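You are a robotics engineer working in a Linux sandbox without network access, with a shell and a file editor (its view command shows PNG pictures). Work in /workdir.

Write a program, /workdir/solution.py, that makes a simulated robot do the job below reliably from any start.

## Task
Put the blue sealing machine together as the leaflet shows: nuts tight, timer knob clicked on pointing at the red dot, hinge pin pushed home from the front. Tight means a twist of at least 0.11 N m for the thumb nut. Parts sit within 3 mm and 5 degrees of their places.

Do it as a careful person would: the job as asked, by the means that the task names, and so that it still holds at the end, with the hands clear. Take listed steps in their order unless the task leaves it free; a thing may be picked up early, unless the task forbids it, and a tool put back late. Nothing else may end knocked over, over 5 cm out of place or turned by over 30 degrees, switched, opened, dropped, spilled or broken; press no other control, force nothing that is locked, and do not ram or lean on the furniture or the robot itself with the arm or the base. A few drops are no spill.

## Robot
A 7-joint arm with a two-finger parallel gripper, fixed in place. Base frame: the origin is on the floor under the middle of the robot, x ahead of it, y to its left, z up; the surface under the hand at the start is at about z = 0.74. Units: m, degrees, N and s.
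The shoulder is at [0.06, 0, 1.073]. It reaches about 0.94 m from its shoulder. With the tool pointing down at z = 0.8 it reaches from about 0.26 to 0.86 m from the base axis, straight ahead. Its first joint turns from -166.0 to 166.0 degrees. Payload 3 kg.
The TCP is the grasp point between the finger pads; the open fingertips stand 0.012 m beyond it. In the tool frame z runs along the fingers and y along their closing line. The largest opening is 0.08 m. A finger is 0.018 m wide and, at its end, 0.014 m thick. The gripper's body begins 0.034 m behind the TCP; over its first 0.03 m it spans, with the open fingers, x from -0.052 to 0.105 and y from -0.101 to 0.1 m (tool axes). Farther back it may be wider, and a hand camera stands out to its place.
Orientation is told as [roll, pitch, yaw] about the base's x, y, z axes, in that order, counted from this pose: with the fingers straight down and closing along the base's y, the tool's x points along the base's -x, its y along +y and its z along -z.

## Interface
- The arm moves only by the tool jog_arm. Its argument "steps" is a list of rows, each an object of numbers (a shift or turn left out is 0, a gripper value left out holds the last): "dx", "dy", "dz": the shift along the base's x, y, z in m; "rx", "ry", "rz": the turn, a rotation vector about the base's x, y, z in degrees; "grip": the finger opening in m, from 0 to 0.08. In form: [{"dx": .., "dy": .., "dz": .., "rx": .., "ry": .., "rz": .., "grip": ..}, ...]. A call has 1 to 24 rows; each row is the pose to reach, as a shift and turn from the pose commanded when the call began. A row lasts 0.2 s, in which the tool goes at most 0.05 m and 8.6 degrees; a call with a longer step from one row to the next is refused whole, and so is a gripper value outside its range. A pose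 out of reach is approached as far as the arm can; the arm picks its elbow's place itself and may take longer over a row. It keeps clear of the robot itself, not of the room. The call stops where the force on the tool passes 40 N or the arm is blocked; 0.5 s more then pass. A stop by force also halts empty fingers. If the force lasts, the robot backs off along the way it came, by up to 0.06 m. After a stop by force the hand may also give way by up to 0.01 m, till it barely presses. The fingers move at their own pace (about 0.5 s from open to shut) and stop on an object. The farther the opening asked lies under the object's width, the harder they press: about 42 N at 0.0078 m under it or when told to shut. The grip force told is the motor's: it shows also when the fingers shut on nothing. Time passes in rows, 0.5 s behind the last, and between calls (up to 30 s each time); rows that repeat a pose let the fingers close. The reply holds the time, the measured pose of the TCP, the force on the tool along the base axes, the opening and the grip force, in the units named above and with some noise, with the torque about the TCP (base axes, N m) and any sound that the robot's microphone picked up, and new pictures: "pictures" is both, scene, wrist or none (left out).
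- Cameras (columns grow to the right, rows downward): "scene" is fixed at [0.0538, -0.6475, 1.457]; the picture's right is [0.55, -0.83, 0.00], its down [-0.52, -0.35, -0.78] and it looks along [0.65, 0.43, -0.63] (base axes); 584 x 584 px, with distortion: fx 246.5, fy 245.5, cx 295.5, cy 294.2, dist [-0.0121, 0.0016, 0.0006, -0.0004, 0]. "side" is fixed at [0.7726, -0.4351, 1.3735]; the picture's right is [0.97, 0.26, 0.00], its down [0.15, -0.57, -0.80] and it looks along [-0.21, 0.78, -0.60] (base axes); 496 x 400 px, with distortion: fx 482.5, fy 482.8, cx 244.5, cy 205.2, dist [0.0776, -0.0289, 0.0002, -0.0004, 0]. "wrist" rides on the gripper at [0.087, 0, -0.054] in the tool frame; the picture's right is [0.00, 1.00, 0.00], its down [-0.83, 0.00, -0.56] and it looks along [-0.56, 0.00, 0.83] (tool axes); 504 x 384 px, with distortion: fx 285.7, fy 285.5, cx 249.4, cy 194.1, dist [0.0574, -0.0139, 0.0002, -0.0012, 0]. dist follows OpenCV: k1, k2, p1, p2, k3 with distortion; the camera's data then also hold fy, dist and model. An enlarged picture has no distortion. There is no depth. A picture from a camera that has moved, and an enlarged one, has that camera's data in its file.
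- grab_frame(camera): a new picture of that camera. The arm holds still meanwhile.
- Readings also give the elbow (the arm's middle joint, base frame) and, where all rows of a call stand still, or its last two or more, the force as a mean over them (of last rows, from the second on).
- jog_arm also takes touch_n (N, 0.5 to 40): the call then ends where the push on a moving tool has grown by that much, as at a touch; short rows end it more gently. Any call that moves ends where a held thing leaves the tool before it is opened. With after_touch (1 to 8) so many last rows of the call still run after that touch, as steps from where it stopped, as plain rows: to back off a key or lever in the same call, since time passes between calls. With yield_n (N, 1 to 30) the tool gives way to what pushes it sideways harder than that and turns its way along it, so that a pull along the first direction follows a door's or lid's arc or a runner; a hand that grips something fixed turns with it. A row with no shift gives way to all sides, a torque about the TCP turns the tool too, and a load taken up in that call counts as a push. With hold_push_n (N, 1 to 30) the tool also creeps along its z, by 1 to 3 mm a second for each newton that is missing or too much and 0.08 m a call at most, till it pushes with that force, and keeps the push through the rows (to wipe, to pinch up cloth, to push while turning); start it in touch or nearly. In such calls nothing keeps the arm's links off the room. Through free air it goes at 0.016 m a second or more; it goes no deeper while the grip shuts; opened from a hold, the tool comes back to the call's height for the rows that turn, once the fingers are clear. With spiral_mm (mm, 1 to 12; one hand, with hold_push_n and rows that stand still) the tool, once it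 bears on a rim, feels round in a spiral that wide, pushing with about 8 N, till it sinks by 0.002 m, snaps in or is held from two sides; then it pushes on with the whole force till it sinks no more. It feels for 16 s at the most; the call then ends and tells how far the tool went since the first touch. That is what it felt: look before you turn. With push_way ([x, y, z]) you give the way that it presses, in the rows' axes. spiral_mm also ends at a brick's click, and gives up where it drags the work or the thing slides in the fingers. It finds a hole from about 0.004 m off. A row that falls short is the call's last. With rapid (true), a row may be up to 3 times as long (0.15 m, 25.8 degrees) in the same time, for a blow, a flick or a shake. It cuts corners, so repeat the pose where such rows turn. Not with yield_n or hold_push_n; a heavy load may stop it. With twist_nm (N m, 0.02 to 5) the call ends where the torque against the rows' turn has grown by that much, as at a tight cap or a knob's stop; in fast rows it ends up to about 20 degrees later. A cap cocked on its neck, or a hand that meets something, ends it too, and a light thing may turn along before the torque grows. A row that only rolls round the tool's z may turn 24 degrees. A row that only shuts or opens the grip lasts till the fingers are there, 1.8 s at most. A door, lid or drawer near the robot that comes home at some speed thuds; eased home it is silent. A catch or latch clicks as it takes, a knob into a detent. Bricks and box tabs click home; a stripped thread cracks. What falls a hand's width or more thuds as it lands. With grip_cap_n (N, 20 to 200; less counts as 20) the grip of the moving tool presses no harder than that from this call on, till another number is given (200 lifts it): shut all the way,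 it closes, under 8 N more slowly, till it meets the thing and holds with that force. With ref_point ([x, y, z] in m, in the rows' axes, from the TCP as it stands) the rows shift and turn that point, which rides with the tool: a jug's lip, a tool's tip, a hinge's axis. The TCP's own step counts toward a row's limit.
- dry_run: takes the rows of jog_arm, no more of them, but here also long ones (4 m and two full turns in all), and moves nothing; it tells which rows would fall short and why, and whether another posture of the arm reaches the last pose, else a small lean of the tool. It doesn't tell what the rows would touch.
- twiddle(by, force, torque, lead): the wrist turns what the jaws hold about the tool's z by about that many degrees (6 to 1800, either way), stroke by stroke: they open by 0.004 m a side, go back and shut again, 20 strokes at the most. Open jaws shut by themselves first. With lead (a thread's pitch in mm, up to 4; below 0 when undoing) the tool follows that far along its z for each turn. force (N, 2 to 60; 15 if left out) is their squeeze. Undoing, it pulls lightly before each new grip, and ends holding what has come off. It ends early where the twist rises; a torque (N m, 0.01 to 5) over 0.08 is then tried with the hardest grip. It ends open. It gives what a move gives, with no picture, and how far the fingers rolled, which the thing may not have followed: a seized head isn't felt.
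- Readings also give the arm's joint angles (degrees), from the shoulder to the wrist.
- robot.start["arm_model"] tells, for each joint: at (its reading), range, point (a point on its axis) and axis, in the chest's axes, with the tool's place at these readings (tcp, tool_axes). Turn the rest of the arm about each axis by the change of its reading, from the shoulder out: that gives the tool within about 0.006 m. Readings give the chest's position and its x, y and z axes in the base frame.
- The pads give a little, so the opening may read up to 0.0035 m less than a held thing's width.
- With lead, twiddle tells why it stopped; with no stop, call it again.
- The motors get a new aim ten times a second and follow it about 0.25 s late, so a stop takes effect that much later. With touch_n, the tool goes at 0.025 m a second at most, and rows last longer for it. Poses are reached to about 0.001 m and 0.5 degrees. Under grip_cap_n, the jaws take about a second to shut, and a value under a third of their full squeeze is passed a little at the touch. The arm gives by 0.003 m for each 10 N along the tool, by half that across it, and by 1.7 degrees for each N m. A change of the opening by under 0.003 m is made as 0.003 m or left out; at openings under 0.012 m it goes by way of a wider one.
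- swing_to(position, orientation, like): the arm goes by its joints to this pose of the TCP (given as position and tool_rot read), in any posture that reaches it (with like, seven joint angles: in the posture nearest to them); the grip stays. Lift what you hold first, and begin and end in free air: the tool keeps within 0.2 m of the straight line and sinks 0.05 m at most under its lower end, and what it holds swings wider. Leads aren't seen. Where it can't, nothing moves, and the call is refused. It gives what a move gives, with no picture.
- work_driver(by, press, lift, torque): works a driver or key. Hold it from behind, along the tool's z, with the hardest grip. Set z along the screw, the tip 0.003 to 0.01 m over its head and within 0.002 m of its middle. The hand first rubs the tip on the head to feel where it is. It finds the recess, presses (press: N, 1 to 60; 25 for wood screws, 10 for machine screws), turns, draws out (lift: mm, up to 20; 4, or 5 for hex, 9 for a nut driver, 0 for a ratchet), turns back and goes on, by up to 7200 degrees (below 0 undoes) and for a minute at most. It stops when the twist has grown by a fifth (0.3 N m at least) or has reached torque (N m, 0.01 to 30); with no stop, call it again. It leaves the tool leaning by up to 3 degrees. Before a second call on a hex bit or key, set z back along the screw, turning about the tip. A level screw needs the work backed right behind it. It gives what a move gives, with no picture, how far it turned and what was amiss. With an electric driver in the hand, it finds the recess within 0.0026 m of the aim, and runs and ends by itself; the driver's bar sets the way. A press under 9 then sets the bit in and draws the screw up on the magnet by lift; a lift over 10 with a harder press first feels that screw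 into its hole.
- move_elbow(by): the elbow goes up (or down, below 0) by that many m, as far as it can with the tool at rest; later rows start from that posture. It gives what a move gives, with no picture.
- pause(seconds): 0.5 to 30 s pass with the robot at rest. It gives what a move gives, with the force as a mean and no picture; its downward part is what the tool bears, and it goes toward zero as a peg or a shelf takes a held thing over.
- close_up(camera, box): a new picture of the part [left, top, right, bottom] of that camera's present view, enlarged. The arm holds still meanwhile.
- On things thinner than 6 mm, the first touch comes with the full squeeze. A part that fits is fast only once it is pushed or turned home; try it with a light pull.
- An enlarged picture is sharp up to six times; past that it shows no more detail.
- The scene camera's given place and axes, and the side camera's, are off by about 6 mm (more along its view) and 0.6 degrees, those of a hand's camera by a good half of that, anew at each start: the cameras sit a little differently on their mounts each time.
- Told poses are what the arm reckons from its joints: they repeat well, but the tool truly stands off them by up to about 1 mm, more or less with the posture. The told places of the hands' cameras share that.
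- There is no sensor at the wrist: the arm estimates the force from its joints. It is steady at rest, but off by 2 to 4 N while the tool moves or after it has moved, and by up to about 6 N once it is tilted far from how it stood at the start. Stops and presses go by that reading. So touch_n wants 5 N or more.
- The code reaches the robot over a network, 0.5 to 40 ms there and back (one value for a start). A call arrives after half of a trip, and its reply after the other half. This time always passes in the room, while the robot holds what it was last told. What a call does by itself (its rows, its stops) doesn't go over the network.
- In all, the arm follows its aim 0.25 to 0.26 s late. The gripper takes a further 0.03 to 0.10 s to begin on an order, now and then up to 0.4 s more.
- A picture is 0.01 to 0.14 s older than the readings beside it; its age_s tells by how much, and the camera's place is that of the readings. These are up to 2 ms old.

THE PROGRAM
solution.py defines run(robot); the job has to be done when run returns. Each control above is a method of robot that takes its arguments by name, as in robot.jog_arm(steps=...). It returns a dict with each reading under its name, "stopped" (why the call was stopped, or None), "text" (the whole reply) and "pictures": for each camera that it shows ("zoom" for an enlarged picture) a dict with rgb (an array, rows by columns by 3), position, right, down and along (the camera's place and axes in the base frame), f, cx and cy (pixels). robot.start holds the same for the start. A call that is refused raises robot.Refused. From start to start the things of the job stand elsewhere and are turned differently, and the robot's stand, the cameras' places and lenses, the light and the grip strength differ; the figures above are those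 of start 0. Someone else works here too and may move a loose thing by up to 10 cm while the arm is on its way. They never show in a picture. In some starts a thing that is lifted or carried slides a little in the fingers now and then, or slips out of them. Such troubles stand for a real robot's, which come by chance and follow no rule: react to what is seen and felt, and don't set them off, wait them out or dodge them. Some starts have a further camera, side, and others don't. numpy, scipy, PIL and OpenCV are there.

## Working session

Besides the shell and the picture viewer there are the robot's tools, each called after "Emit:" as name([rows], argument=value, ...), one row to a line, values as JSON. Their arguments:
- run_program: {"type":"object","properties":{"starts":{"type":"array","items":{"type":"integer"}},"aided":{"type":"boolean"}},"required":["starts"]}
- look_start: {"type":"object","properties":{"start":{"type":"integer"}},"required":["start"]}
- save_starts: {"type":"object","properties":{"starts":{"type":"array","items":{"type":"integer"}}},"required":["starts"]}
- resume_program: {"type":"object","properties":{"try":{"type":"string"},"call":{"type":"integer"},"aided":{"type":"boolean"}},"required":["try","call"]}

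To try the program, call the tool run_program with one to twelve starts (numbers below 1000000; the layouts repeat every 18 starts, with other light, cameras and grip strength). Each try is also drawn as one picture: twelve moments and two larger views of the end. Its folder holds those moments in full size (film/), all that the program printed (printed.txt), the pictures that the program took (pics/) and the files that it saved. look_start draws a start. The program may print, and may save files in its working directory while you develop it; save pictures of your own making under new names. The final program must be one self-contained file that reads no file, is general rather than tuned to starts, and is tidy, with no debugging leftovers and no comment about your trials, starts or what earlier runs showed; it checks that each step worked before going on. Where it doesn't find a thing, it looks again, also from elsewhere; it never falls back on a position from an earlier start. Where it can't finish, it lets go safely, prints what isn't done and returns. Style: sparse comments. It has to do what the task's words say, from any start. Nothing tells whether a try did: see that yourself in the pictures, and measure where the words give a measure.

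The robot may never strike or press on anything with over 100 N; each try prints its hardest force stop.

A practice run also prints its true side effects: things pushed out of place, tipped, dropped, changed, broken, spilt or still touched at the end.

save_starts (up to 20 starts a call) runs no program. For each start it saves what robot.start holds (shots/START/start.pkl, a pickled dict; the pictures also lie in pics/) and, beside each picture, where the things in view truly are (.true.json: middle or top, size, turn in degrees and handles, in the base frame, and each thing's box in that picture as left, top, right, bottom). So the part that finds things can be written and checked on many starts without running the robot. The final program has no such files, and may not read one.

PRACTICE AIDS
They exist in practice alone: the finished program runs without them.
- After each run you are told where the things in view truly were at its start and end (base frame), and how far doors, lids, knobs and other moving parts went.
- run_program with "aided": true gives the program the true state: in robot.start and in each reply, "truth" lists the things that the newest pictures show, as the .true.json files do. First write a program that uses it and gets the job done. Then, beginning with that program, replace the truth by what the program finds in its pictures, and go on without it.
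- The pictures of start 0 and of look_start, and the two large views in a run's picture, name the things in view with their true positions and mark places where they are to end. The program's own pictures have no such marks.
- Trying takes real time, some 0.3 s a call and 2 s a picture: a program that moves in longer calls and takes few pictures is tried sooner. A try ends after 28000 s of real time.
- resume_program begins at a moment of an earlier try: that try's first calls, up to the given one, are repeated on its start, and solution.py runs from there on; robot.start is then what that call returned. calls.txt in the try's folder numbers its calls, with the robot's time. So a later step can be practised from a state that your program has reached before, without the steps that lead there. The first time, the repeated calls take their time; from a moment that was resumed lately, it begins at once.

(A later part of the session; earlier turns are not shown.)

View /workdir/pics/m1.png

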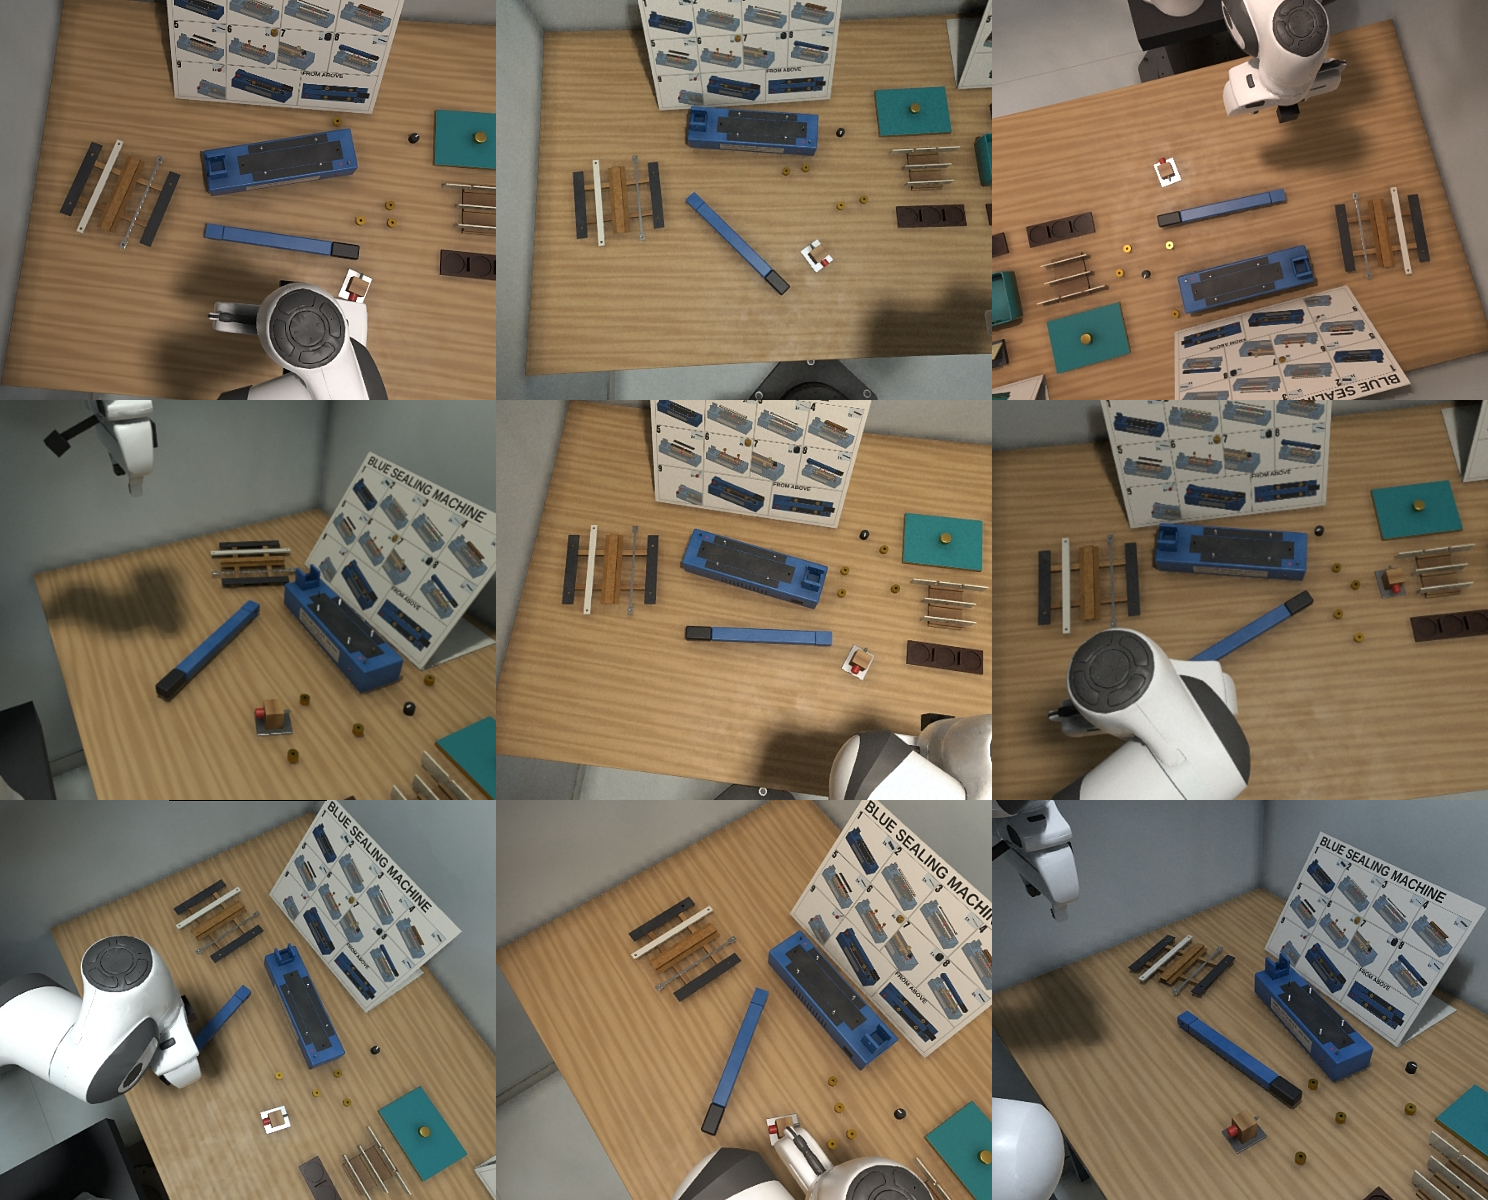

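```bash
mkdir -p /workdir/dev && cd /workdir && cat > dev/lib0.py <<'EOF'
import numpy as np, cv2, pickle, json
from scipy.spatial.transform import Rotation as Rot
R0 = np.diag([-1.0, 1.0, -1.0])
def rpy(r): return Rot.from_euler('xyz', r, degrees=True).as_matrix()
class Arm:
    def __init__(s, robot):
        s.r = robot; s.last = robot.start
        s.p = np.array(robot.start['position'], float); s.R = rpy(robot.start['tool_rot'])
    def go(s, p=None, rot=None, grip=None, step=0.045, turn=8.0, hold=0, **kw):
        p = s.p if p is None else np.array(p, float)
        R = s.R if rot is None else (rpy(rot) if np.ndim(rot) == 1 else rot)
        while True:
            d = p - s.p; rv = Rot.from_matrix(R @ s.R.T).as_rotvec(degrees=True)
            n = max(1, int(np.ceil(max(np.linalg.norm(d) / step, np.linalg.norm(rv) / turn))))
            m = min(n, 24 - hold)
            rows = []
            for i in list(range(1, m + 1)) + [m] * hold:
                f = i / n
                row = dict(zip(['dx', 'dy', 'dz', 'rx', 'ry', 'rz'], map(float, np.r_[d * f, rv * f])))
                if grip is not None: row['grip'] = grip
                rows.append(row)
            s.last = s.r.jog_arm(steps=rows, **kw)
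            if s.last['stopped']:
                print('STOP', s.last['stopped'])
                s.p = np.array(s.last['position']); s.R = rpy(s.last['tool_rot']); return s.last
            s.p = s.p + d * m / n; s.R = Rot.from_rotvec(rv * m / n, degrees=True).as_matrix() @ s.R
            if m == n: return s.last
def proj(c, P):
    d = np.array(P, float) - c['position']
    z = d @ c['along']; x = d @ c['right'] / z; y = d @ c['down'] / z
    if 'dist' in c and c['dist'] is not None:
        k1, k2, p1, p2, k3 = c['dist']; r2 = x * x + y * y; g = 1 + k1 * r2 + k2 * r2 ** 2 + k3 * r2 ** 3
        x, y = x * g + 2 * p1 * x * y + p2 * (r2 + 2 * x * x), y * g + p1 * (r2 + 2 * y * y) + 2 * p2 * x * y
    return np.stack([c['cx'] + c['f'] * x, c['cy'] + c.get('fy', c['f']) * y], -1)
def save(name, rep):
    pickle.dump(rep, open(name + '.pkl', 'wb'))
EOF
cat dev/lib0.py > solution.py; cat >> solution.py <<'EOF'
def run(robot):
    a = Arm(robot)
    print(json.dumps(robot.start['truth']))
    r = a.go([0.68, 0.1, 1.10], [0, -25, 0], pictures='wrist')
    print(r['text'])
    print(json.dumps(r['truth']))
    r = robot.close_up(camera='wrist', box=[60, 0, 444, 300])
    print(r['text'], {k: (v if k != 'rgb' else v.shape) for k, v in r['pictures']['zoom'].items()})
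    r = robot.close_up(camera='side', box=[170, 0, 430, 170])
    print(r['text'], {k: (v if k != 'rgb' else v.shape) for k, v in r['pictures']['zoom'].items()})
EOF
```

```text
(no output)
```

Emit:
run_program(starts=[4], aided=true)

```text
start 4: the program ran to its end; ended at 2 s after 3 calls; force stops 0; side effects: none; picture: runs/002_start4/film.png
truly, at the start (base frame, m): sealer base middle [0.709, 0.1, 0.788], turned -91.0 degrees; insulating bar middle [0.667, 0.455, 0.754], turned 16.0 degrees; heating wire middle [0.691, 0.368, 0.753], turned 16.0 degrees; wire cover middle [0.679, 0.411, 0.756], turned 16.0 degrees; clamp plate middle [0.655, 0.497, 0.753], turned 16.0 degrees; clamp plate middle [0.702, 0.328, 0.753], turned 16.0 degrees; pressing arm middle [0.513, 0.088, 0.755], turned -131.0 degrees; hinge pin middle [0.593, -0.178, 0.767], turned -69.0 degrees; thumb nut middle [0.628, -0.109, 0.747], turned 96.0 degrees; thumb nut middle [0.575, -0.119, 0.747], turned 93.0 degrees; thumb nut middle [0.866, -0.073, 0.747], turned 100.0 degrees; thumb nut middle [0.756, -0.139, 0.747], turned 92.0 degrees; timer knob middle [0.908, -0.072, 0.748], turned -72.0 degrees; pin block middle [0.594, -0.179, 0.761], turned -69.0 degrees
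truly, at the end (base frame, m): sealer base middle [0.709, 0.1, 0.788], turned -91.0 degrees; insulating bar middle [0.667, 0.455, 0.754], turned 16.0 degrees; heating wire middle [0.691, 0.368, 0.753], turned 16.0 degrees; wire cover middle [0.679, 0.411, 0.756], turned 16.0 degrees; clamp plate middle [0.655, 0.497, 0.753], turned 16.0 degrees; clamp plate middle [0.702, 0.328, 0.753], turned 16.0 degrees; pressing arm middle [0.513, 0.088, 0.755], turned -131.0 degrees; hinge pin middle [0.593, -0.178, 0.767], turned -69.0 degrees; thumb nut middle [0.628, -0.109, 0.747], turned 96.0 degrees; thumb nut middle [0.575, -0.119, 0.747], turned 93.0 degrees; thumb nut middle [0.866, -0.073, 0.747], turned 100.0 degrees; thumb nut middle [0.756, -0.139, 0.747], turned 92.0 degrees; timer knob middle [0.908, -0.072, 0.748], turned -72.0 degrees; sealer leaflet middle [0.926, 0.219, 0.873], turned -85.0 degrees; pin block middle [0.594, -0.179, 0.761], turned -69.0 degrees
0, "foot_top_z": [0.752, 0.757]}, {"name": "heating wire", "centre": [0.691, 0.368, 0.753], "size": [0.206, 0.012, 0.002], "yaw": 16.0, "tilt": 0, "foot_top_z": [0.752, 0.754]}, {"name": "wire cover", "centre": [0.679, 0.411, 0.756], "size": [0.16, 0.039, 0.009], "yaw": 16.0, "tilt": 0, "foot_top_z": [0.752, 0.761]}, {"name": "clamp plate", "centre": [0.655, 0.497, 0.753], "size": [0.16, 0.024, 0.003], "yaw": 16.0, "tilt": 0, "foot_top_z": [0.752, 0.755]}, {"name": "clamp plate", "centre": [0.702, 0.328, 0.753], "size": [0.16, 0.024, 0.003], "yaw": 16.0, "tilt": 0, "foot_top_z": [0.752, 0.755]}, {"name": "pressing arm", "centre": [0.513, 0.088, 0.755], "size": [0.307, 0.029, 0.031], "yaw": -131.0, "tilt": 0, "foot_top_z": [0.74, 0.77]}, {"name": "hinge pin", "centre": [0.593, -0.178, 0.767], "size": [0.016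, 0.016, 0.06], "yaw": -69.0, "tilt": 90, "foot_top_z": [0.757, 0.777]}, {"name": "thumb nut", "centre": [0.628, -0.109, 0.747], "size": [0.018, 0.018, 0.015], "yaw": 96.0, "tilt": 0, "foot_top_z": [0.74, 0.755]}, {"name": "thumb nut", "centre": [0.575, -0.119, 0.747], "size": [0.018, 0.018, 0.015], "yaw": 93.0, "tilt": 0, "foot_top_z": [0.74, 0.755]}, {"name": "thumb nut", "centre": [0.866, -0.073, 0.747], "size": [0.018, 0.018, 0.015], "yaw": 100.0, "tilt": 0, "foot_top_z": [0.74, 0.755]}, {"name": "thumb nut", "centre": [0.756, -0.139, 0.747], "size": [0.018, 0.018, 0.015], "yaw": 92.0, "tilt": 0, "foot_top_z": [0.74, 0.755]}, {"name": "timer knob", "centre": [0.908, -0.072, 0.748], "size": [0.019, 0.019, 0.017], "yaw": -72.0, "tilt": 0, "foot_top_z": [0.74, 0.757]}, {"name": "sealer leaflet", "centre": [0.926, 0.219, 0.873], "size": [0.42, 0.193, 0.265], "yaw": -85.0, "tilt": 0, "foot_top_z": [0.74, 1.005]}, {"name": "pin block", "centre": [0.594, -0.179, 0.761], "size": [0.05, 0.06, 0.042], "yaw": -69.0, "tilt": 0, "foot_top_z": [0.74, 0.782]}]
1.30 times; it has an f, cx and cy of its own {'position': array([0.5784, 0.1019, 1.1129]), 'right': array([-3.0e-04,  1.0e+00,  1.2e-03]), 'down': array([ 5.146e-01, -8.000e-04,  8.575e-01]), 'along': array([ 0.8575,  0.0009, -0.5146]), 'f': 370.7, 'cx': 248.2, 'cy': 246.2, 'age_s': 0.043, 'rgb': (383, 504, 3)}
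1.92 times; it has an f, cx and cy of its own {'position': array([0.3811, 0.0635, 1.796 ]), 'right': array([ 0.4144, -0.9101,  0.    ]), 'down': array([-0.8738, -0.3978, -0.2796]), 'along': array([ 0.2544,  0.1158, -0.9601]), 'f': 1032.0, 'cx': 142.7, 'cy': 390.5, 'age_s': 0.112, 'rgb': (394, 496, 3)}
```

```bash
cd /workdir && ls -R runs/002_start4; cat runs/002_start4/calls.txt; grep -v '^\[{' runs/002_start4/printed.txt | cut -c1-300
```

```text
runs/002_start4:
calls.txt
film
film.png
pics
printed.txt
solution.py

runs/002_start4/film:
00_0s.png
01_0s.png
02_0s.png
03_0s.png
04_0s.png
05_0s.png
06_2s.png
07_2s.png
08_2s.png
09_2s.png
10_2s.png
11_2s.png

runs/002_start4/pics:
000_scene.json
000_scene.png
000_side.json
000_side.png
000_wrist.json
000_wrist.png
001_wrist.json
001_wrist.png
002_zoom.json
002_zoom.png
003_zoom.json
003_zoom.png
1 1.9 s jog_arm
2 1.9 s close_up
3 2.0 s close_up
t: 1.9
position: [0.68, 0.1003, 1.1001]
tool_rot: [0.1, -24.8, -0.1]
wrist_force: [-1.6, -0.8, 0.8]
torque: [0.05, -0.29, 0.09]
grip_width: 0.08
finger_force: 0.1
joint angles: [2.4, 2.0, 7.3, 120.1, -7.7, 33.7, 15.1]
elbow: [0.152, 0.014, 1.3861]
joints allow a turn about the tool's z of: [100.0, -220.0]
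chest position: [-0.0001, -0.0001, 1.073]
chest axes: [[1.0, 0.0, 0.0001], [0.0, 1.0, 0.0], [-0.0001, 0.0, 1.0]]
1.30 times; it has an f, cx and cy of its own {'position': array([0.5784, 0.1019, 1.1129]), 'right': array([-3.0e-04,  1.0e+00,  1.2e-03]), 'down': array([ 5.146e-01, -8.000e-04,  8.575e-01]), 'along': array([ 0.8575,  0.0009, -0.5146]), 'f': 370.7, 'cx': 248.2, 'cy': 246.2, 'age_s': 0.043, 'rgb': (
1.92 times; it has an f, cx and cy of its own {'position': array([0.3811, 0.0635, 1.796 ]), 'right': array([ 0.4144, -0.9101,  0.    ]), 'down': array([-0.8738, -0.3978, -0.2796]), 'along': array([ 0.2544,  0.1158, -0.9601]), 'f': 1032.0, 'cx': 142.7, 'cy': 390.5, 'age_s': 0.112, 'rgb': (394, 496, 3
```

View /workdir/runs/002_start4/pics/001_wrist.png

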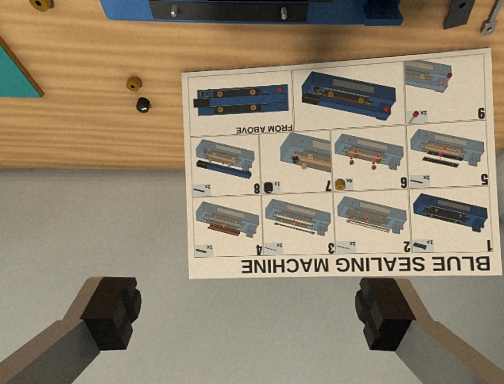

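View /workdir/runs/002_start4/film.png

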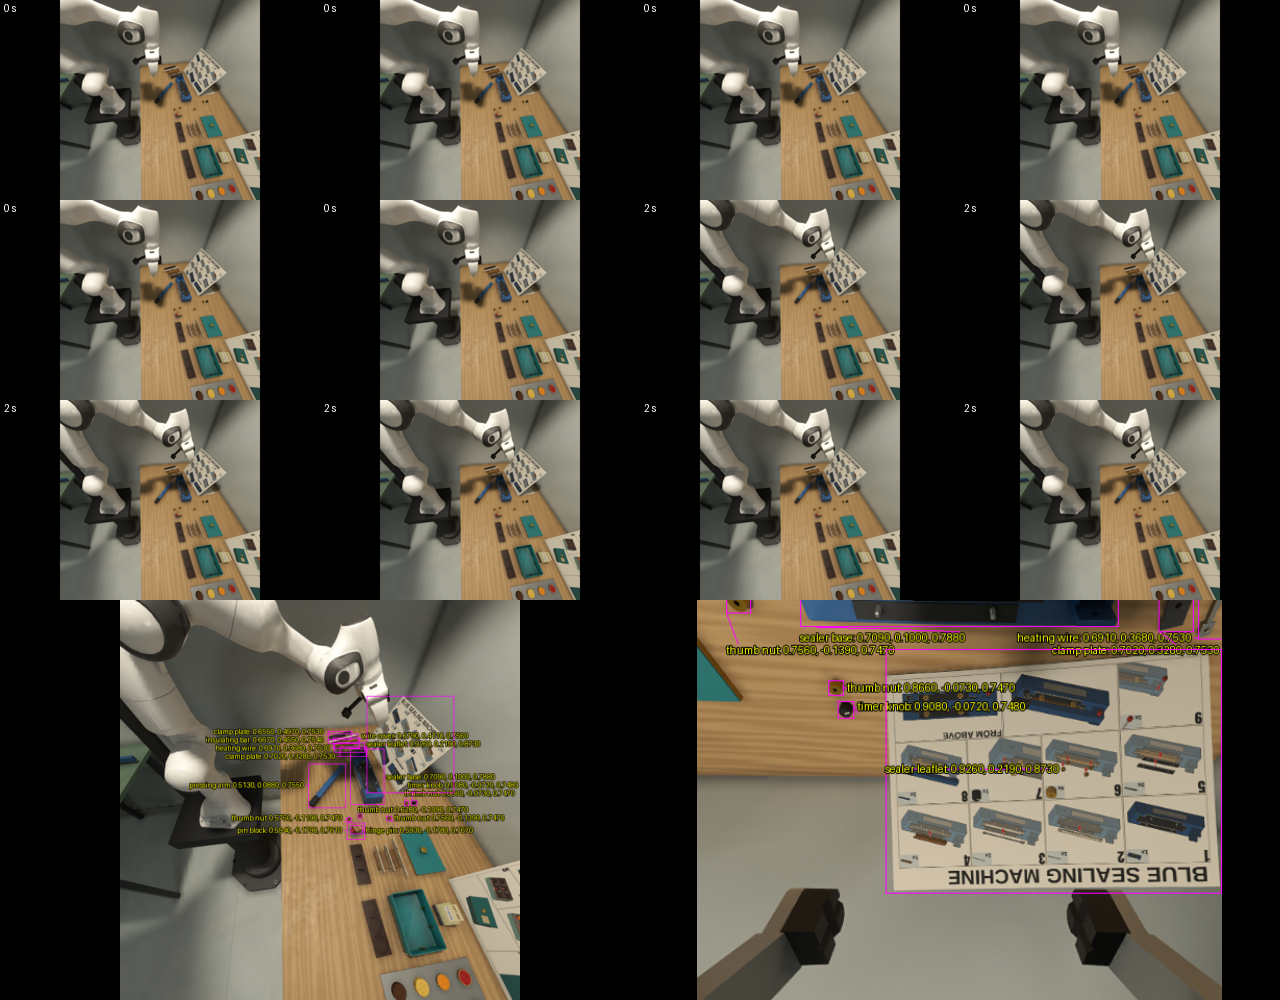

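```bash
cd /workdir && cat >> dev/lib0.py <<'EOF'
def camnow(rep):
    R = rpy(rep['tool_rot']) @ R0
    return R
def zoom_at(robot, cam, P, size, name=None, camera='wrist'):
    uv = proj(cam, P); z = (np.array(P) - cam['position']) @ cam['along']
    h, w = cam['rgb'].shape[:2]
    hw = max(w / 12, cam['f'] * size / z / 2); hh = hw * h / w
    u = np.clip(uv[0], hw, w - hw); v = np.clip(uv[1], hh, h - hh)
    r = robot.close_up(camera=camera, box=[int(u - hw), int(v - hh), int(u + hw), int(v + hh)])
    if name: save(name, r)
    return r
EOF
cat dev/lib0.py > solution.py; cat >> solution.py <<'EOF'
def run(robot):
    a = Arm(robot)
    r = a.go([0.68, 0.2, 1.10], [0, -25, 0], pictures='wrist')
    for j in range(3):
        for i in range(3):
            x = 112 + i * 104; y = 52 + j * 68
            robot.close_up(camera='wrist', box=[x, y, x + 118, y + 90])
EOF
```

```text
(no output)
```

Emit:
run_program(starts=[4], aided=true)

```text
start 4: the program ran to its end; ended at 2 s after 10 calls; force stops 0; side effects: none; picture: runs/003_start4/film.png
truly, at the start (base frame, m): sealer base middle [0.709, 0.1, 0.788], turned -91.0 degrees; insulating bar middle [0.667, 0.455, 0.754], turned 16.0 degrees; heating wire middle [0.691, 0.368, 0.753], turned 16.0 degrees; wire cover middle [0.679, 0.411, 0.756], turned 16.0 degrees; clamp plate middle [0.655, 0.497, 0.753], turned 16.0 degrees; clamp plate middle [0.702, 0.328, 0.753], turned 16.0 degrees; pressing arm middle [0.513, 0.088, 0.755], turned -131.0 degrees; hinge pin middle [0.593, -0.178, 0.767], turned -69.0 degrees; thumb nut middle [0.628, -0.109, 0.747], turned 96.0 degrees; thumb nut middle [0.575, -0.119, 0.747], turned 93.0 degrees; thumb nut middle [0.866, -0.073, 0.747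], turned 100.0 degrees; thumb nut middle [0.756, -0.139, 0.747], turned 92.0 degrees; timer knob middle [0.908, -0.072, 0.748], turned -72.0 degrees; pin block middle [0.594, -0.179, 0.761], turned -69.0 degrees
truly, at the end (base frame, m): sealer base middle [0.709, 0.1, 0.788], turned -91.0 degrees; insulating bar middle [0.667, 0.455, 0.754], turned 16.0 degrees; heating wire middle [0.691, 0.368, 0.753], turned 16.0 degrees; wire cover middle [0.679, 0.411, 0.756], turned 16.0 degrees; clamp plate middle [0.655, 0.497, 0.753], turned 16.0 degrees; clamp plate middle [0.702, 0.328, 0.753], turned 16.0 degrees; pressing arm middle [0.513, 0.088, 0.755], turned -131.0 degrees; hinge pin middle [0.593, -0.178, 0.767], turned -69.0 degrees; thumb nut middle [0.628, -0.109, 0.747], turned 96.0 degrees; thumb nut middle [0.575, -0.119, 0.747], turned 93.0 degrees; thumb nut middle [0.866, -0.073, 0.747], turned 100.0 degrees; thumb nut middle [0.756, -0.139, 0.747], turned 92.0 degrees; timer knob middle [0.908, -0.072, 0.748], turned -72.0 degrees; sealer leaflet middle [0.926, 0.219, 0.873], turned -85.0 degrees; parts rest middle [0.679, 0.412, 0.746], turned -74.0 degrees
```

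```bash
cd /workdir && cat > dev/mont.py <<'EOF'
import sys
from PIL import Image, ImageDraw
# usage: mont.py out cols scale [rot] files...
out, cols, sc = sys.argv[1], int(sys.argv[2]), float(sys.argv[3]); fs = sys.argv[4:]
rot = fs[0] == 'rot'
if rot: fs = fs[1:]
ims = [Image.open(f).convert('RGB') for f in fs]
w = int(max(i.width for i in ims) * sc); h = int(max(i.height for i in ims) * sc)
W = Image.new('RGB', (w * cols, h * ((len(ims) + cols - 1) // cols)))
for k, (i, f) in enumerate(zip(ims, fs)):
    if rot: i = i.rotate(180)
    i = i.resize((int(i.width * sc), int(i.height * sc)), Image.LANCZOS)
    ImageDraw.Draw(i).text((2, 2), f.split('/')[-1][:-4], fill=(255, 255, 0))
    W.paste(i, ((k % cols) * w, (k // cols) * h))
W.save(out)
EOF
python3 dev/mont.py pics/m.png 3 1 rot $(ls -r runs/003_start4/pics/*zoom.png)
```

```text
(no output)
```

View /workdir/pics/m.png

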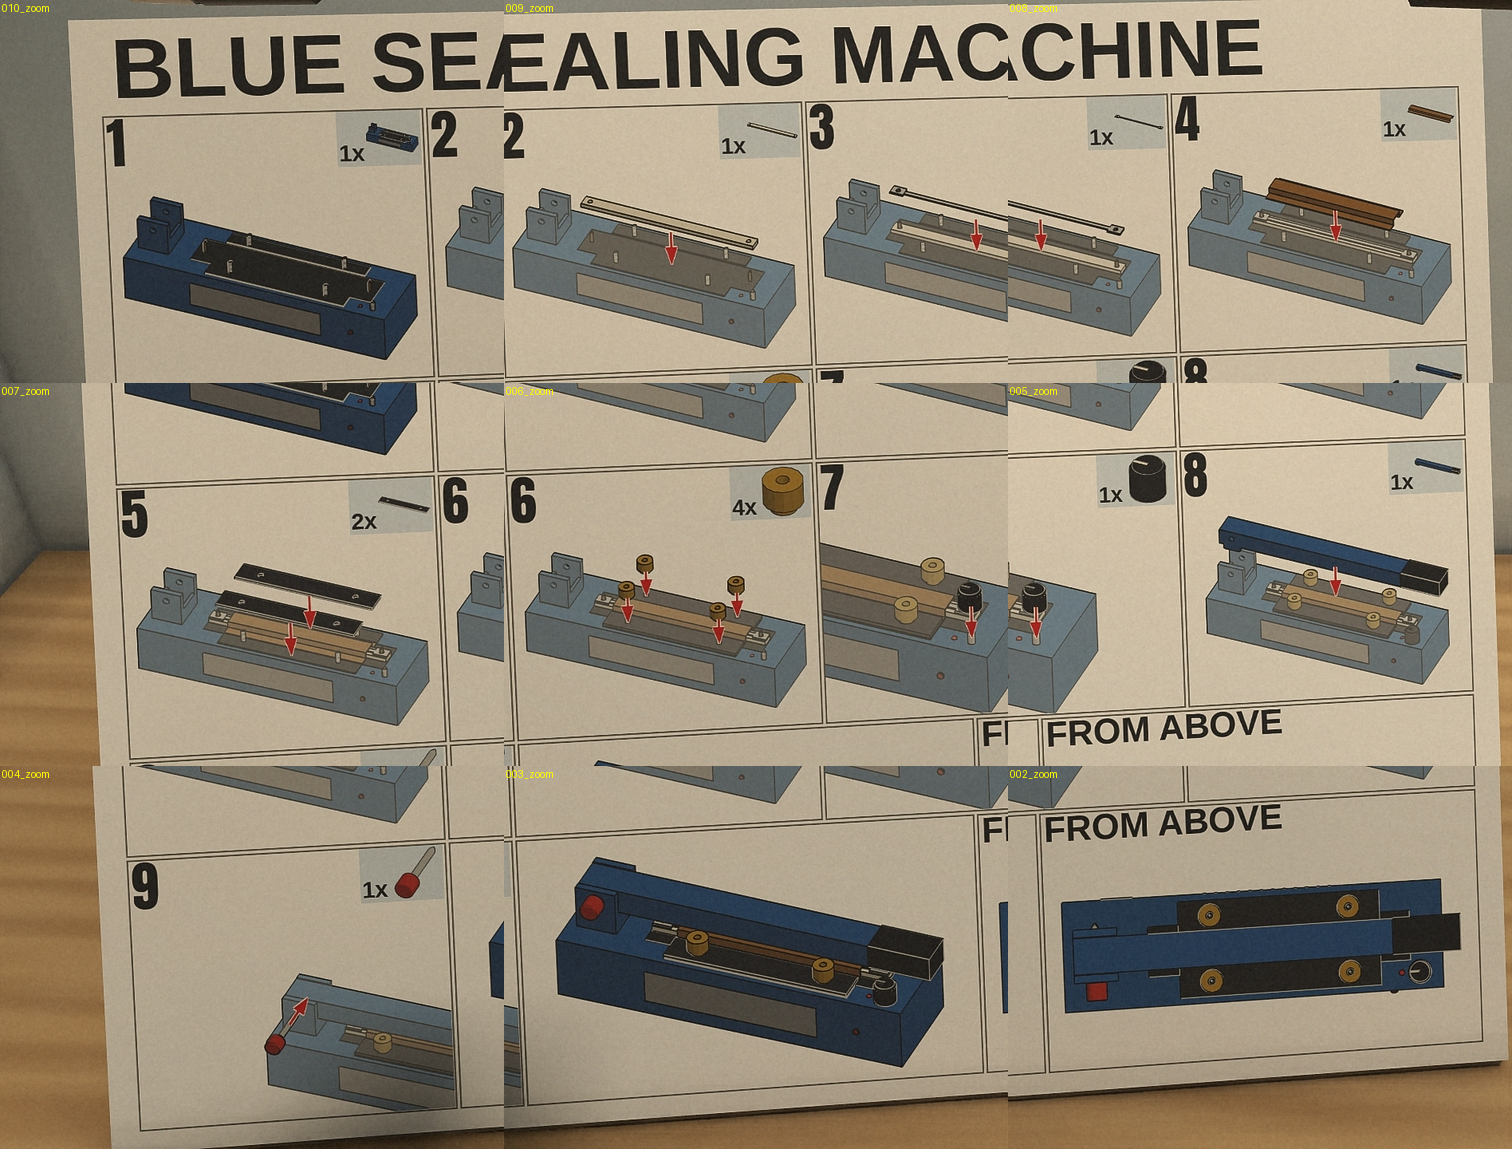

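```bash
cd /workdir && cat >> dev/lib0.py <<'EOF'
CAM_P = np.array([0.087, 0, -0.054]); CAM_A = np.array([-0.56, 0, 0.83]) / np.hypot(.56, .83)
def view(a, P, dist, rot):
    R = (rpy(rot) if np.ndim(rot) == 1 else rot)
    T = R @ R0
    p = np.array(P) - T @ (CAM_P + CAM_A * dist)
    return a.go(p, R, pictures='wrist', hold=2)
EOF
cat dev/lib0.py > solution.py; cat >> solution.py <<'EOF'
def run(robot):
    a = Arm(robot)
    def fr(c, yaw):
        R = rpy([0, 0, yaw]); return lambda *v: np.array(c) + R @ np.array(v)
    B = fr([0.709, 0.1, 0.74], -91)
    k = 0
    def shots(P, dist, rot, targets, nm):
        r = view(a, P, dist, rot); save(nm, r); print(nm, r['position'], r['tool_rot'], r['joint angles'])
        for i, (Q, s) in enumerate(targets): zoom_at(robot, r['pictures']['wrist'], Q, s, f'{nm}_{i}')
    T = [(B(-0.11, 0, 0.07), 0.125), (B(0, 0, 0.06), 0.14), (B(0.11, 0, 0.06), 0.125)]
    shots(B(0, 0, 0.06), 0.25, [0, 34, 0], T, 'basetop')
    shots(B(0, 0, 0.06), 0.25, [0, -20, 0], T, 'basefront')
    a.go([0.6, 0.3, 1.0], [0, 0, 0])
    S = fr([0.679, 0.411, 0.74], 16)
    T = [(S(x, y, 0.014), 0.13) for x in (-0.06, 0.06) for y in (-0.05, 0.05)]
    shots(S(0, 0, 0.014), 0.28, [0, 25, 16], T, 'resttop')
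    shots(S(0, 0, 0.014), 0.28, [0, -30, 16], T[:2], 'restfront')
    a.go([0.5, 0.1, 1.0], [0, 0, 0])
    A = fr([0.513, 0.088, 0.74], -131)
    T = [(A(-0.11, 0, 0.015), 0.11), (A(0.11, 0, 0.015), 0.11)]
    shots(A(0, 0, 0.015), 0.28, [0, 34, -41], T, 'armtop')
    shots(A(0, 0, 0.015), 0.28, [0, -30, -41], T, 'armfront')
    a.go([0.5, -0.1, 1.0], [0, 0, 0])
    P = [0.593, -0.178, 0.767]
    shots(P, 0.22, [0, 34, 21], [(P, 0.1), ([0.575, -0.119, 0.747], 0.04)], 'pintop')
    a.go([0.55, -0.15, 1.0], [0, 0, -69])
    shots(P, 0.25, [0, -25, -69], [(P, 0.1), ([0.575, -0.119, 0.747], 0.04)], 'pinside')
    a.go([0.6, -0.1, 1.0], [0, 0, 0])
    P = [0.89, -0.072, 0.748]
    shots(P, 0.2, [0, -10, 0], [([0.908, -0.072, 0.748], 0.04)], 'knob')
EOF
```

```text
(no output)
```

Emit:
run_program(starts=[4], aided=true)

```text
start 4: the program ran to its end; ended at 34 s after 35 calls; force stops 0; side effects: none; picture: runs/004_start4/film.png
truly, at the start (base frame, m): sealer base middle [0.709, 0.1, 0.788], turned -91.0 degrees; insulating bar middle [0.667, 0.455, 0.754], turned 16.0 degrees; heating wire middle [0.691, 0.368, 0.753], turned 16.0 degrees; wire cover middle [0.679, 0.411, 0.756], turned 16.0 degrees; clamp plate middle [0.655, 0.497, 0.753], turned 16.0 degrees; clamp plate middle [0.702, 0.328, 0.753], turned 16.0 degrees; pressing arm middle [0.513, 0.088, 0.755], turned -131.0 degrees; hinge pin middle [0.593, -0.178, 0.767], turned -69.0 degrees; thumb nut middle [0.628, -0.109, 0.747], turned 96.0 degrees; thumb nut middle [0.575, -0.119, 0.747], turned 93.0 degrees; thumb nut middle [0.866, -0.073, 0.747], turned 100.0 degrees; thumb nut middle [0.756, -0.139, 0.747], turned 92.0 degrees; timer knob middle [0.908, -0.072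, 0.748], turned -72.0 degrees; pin block middle [0.594, -0.179, 0.761], turned -69.0 degrees
truly, at the end (base frame, m): sealer base middle [0.709, 0.1, 0.788], turned -91.0 degrees; insulating bar middle [0.667, 0.455, 0.754], turned 16.0 degrees; heating wire middle [0.691, 0.368, 0.753], turned 16.0 degrees; wire cover middle [0.679, 0.411, 0.756], turned 16.0 degrees; clamp plate middle [0.655, 0.497, 0.753], turned 16.0 degrees; clamp plate middle [0.702, 0.328, 0.753], turned 16.0 degrees; pressing arm middle [0.513, 0.088, 0.755], turned -131.0 degrees; hinge pin middle [0.593, -0.178, 0.767], turned -69.0 degrees; thumb nut middle [0.628, -0.109, 0.747], turned 96.0 degrees; thumb nut middle [0.575, -0.119, 0.747], turned 93.0 degrees; thumb nut middle [0.866, -0.073, 0.747], turned 100.0 degrees; thumb nut middle [0.756, -0.139, 0.747], turned 92.0 degrees; timer knob middle [0.908, -0.072, 0.748], turned -72.0 degrees; teal lid middle [0.835, -0.306, 0.754], turned -90.0 degrees; pin block middle [0.594, -0.179, 0.761], turned -69.0 degrees; long divider middle [0.73, -0.316, 0.759], turned -90.0 degrees
basetop [0.7297, 0.0937, 0.9653] [0.2, 32.0, 0.0] [5.5, 64.4, 3.3, 30.3, 1.6, 117.1, 8.2]
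basefront [0.5859, 0.0932, 0.9355] [-0.1, -22.1, 0.1] [10.0, 4.6, -1.6, 143.9, -17.9, 10.2, 25.4]
resttop [0.6625, 0.399, 0.9572] [-0.1, 20.7, 15.0] [27.6, 63.0, 12.0, 34.2, -3.9, 103.0, 19.7]
restfront [0.5065, 0.3544, 0.8862] [0.8, -33.8, 14.7] [74.9, 23.2, -43.8, 131.7, -74.5, -4.0, 98.6]
armtop [0.5161, 0.0453, 0.9548] [-0.4, 30.0, -42.4] [39.8, 9.4, -42.3, 126.1, 25.4, 73.6, 25.7]
armfront [0.3717, 0.1705, 0.8875] [1.1, -33.8, -42.4] [-22.3, -21.7, 63.0, 166.1, -39.0, 22.7, 118.1]
pintop [0.6037, -0.1782, 0.9067] [-0.4, 29.8, 19.6] [6.1, 31.6, -22.1, 100.2, -5.8, 74.8, -32.4]
pinside [0.5244, -0.0882, 0.8967] [0.7, -28.9, -70.0] [11.1, 3.6, -19.5, 146.1, -58.9, 27.9, 114.1]
knob [0.8177, -0.0877, 0.8663] [0.6, -14.1, -1.2] [6.8, 47.1, -16.8, 84.7, 22.5, 37.1, -18.8]
```

```bash
cd /workdir && ls runs/004_start4 runs/004_start4/pics | grep -v json | tr '\n' ' '; python3 dev/mont.py pics/m.png 3 1 rot $(ls runs/004_start4/pics/*zoom.png | head -6); python3 dev/mont.py pics/m2.png 3 1 rot $(ls runs/004_start4/pics/*zoom.png | tail -n +7 | head -6);  python3 dev/mont.py pics/m3.png 3 1 rot $(ls runs/004_start4/pics/*zoom.png | tail -n +13)
```

```text
runs/004_start4: armfront.pkl armfront_0.pkl armfront_1.pkl armtop.pkl armtop_0.pkl armtop_1.pkl basefront.pkl basefront_0.pkl basefront_1.pkl basefront_2.pkl basetop.pkl basetop_0.pkl basetop_1.pkl basetop_2.pkl calls.txt film film.png knob.pkl knob_0.pkl pics pinside.pkl pinside_0.pkl pinside_1.pkl pintop.pkl pintop_0.pkl pintop_1.pkl printed.txt restfront.pkl restfront_0.pkl restfront_1.pkl resttop.pkl resttop_0.pkl resttop_1.pkl resttop_2.pkl resttop_3.pkl solution.py  runs/004_start4/pics: 000_scene.png 000_side.png 000_wrist.png 001_wrist.png 002_zoom.png 003_zoom.png 004_zoom.png 005_wrist.png 007_zoom.png 008_zoom.png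 009_zoom.png 011_wrist.png 012_zoom.png 013_zoom.png 014_zoom.png 015_zoom.png 016_wrist.png 018_zoom.png 019_zoom.png 021_wrist.png 022_zoom.png 023_zoom.png 024_wrist.png 026_zoom.png 027_zoom.png 029_wrist.png 030_zoom.png 031_zoom.png 034_wrist.png 035_zoom.png 036_zoom.png 038_wrist.png 040_zoom.png 
```

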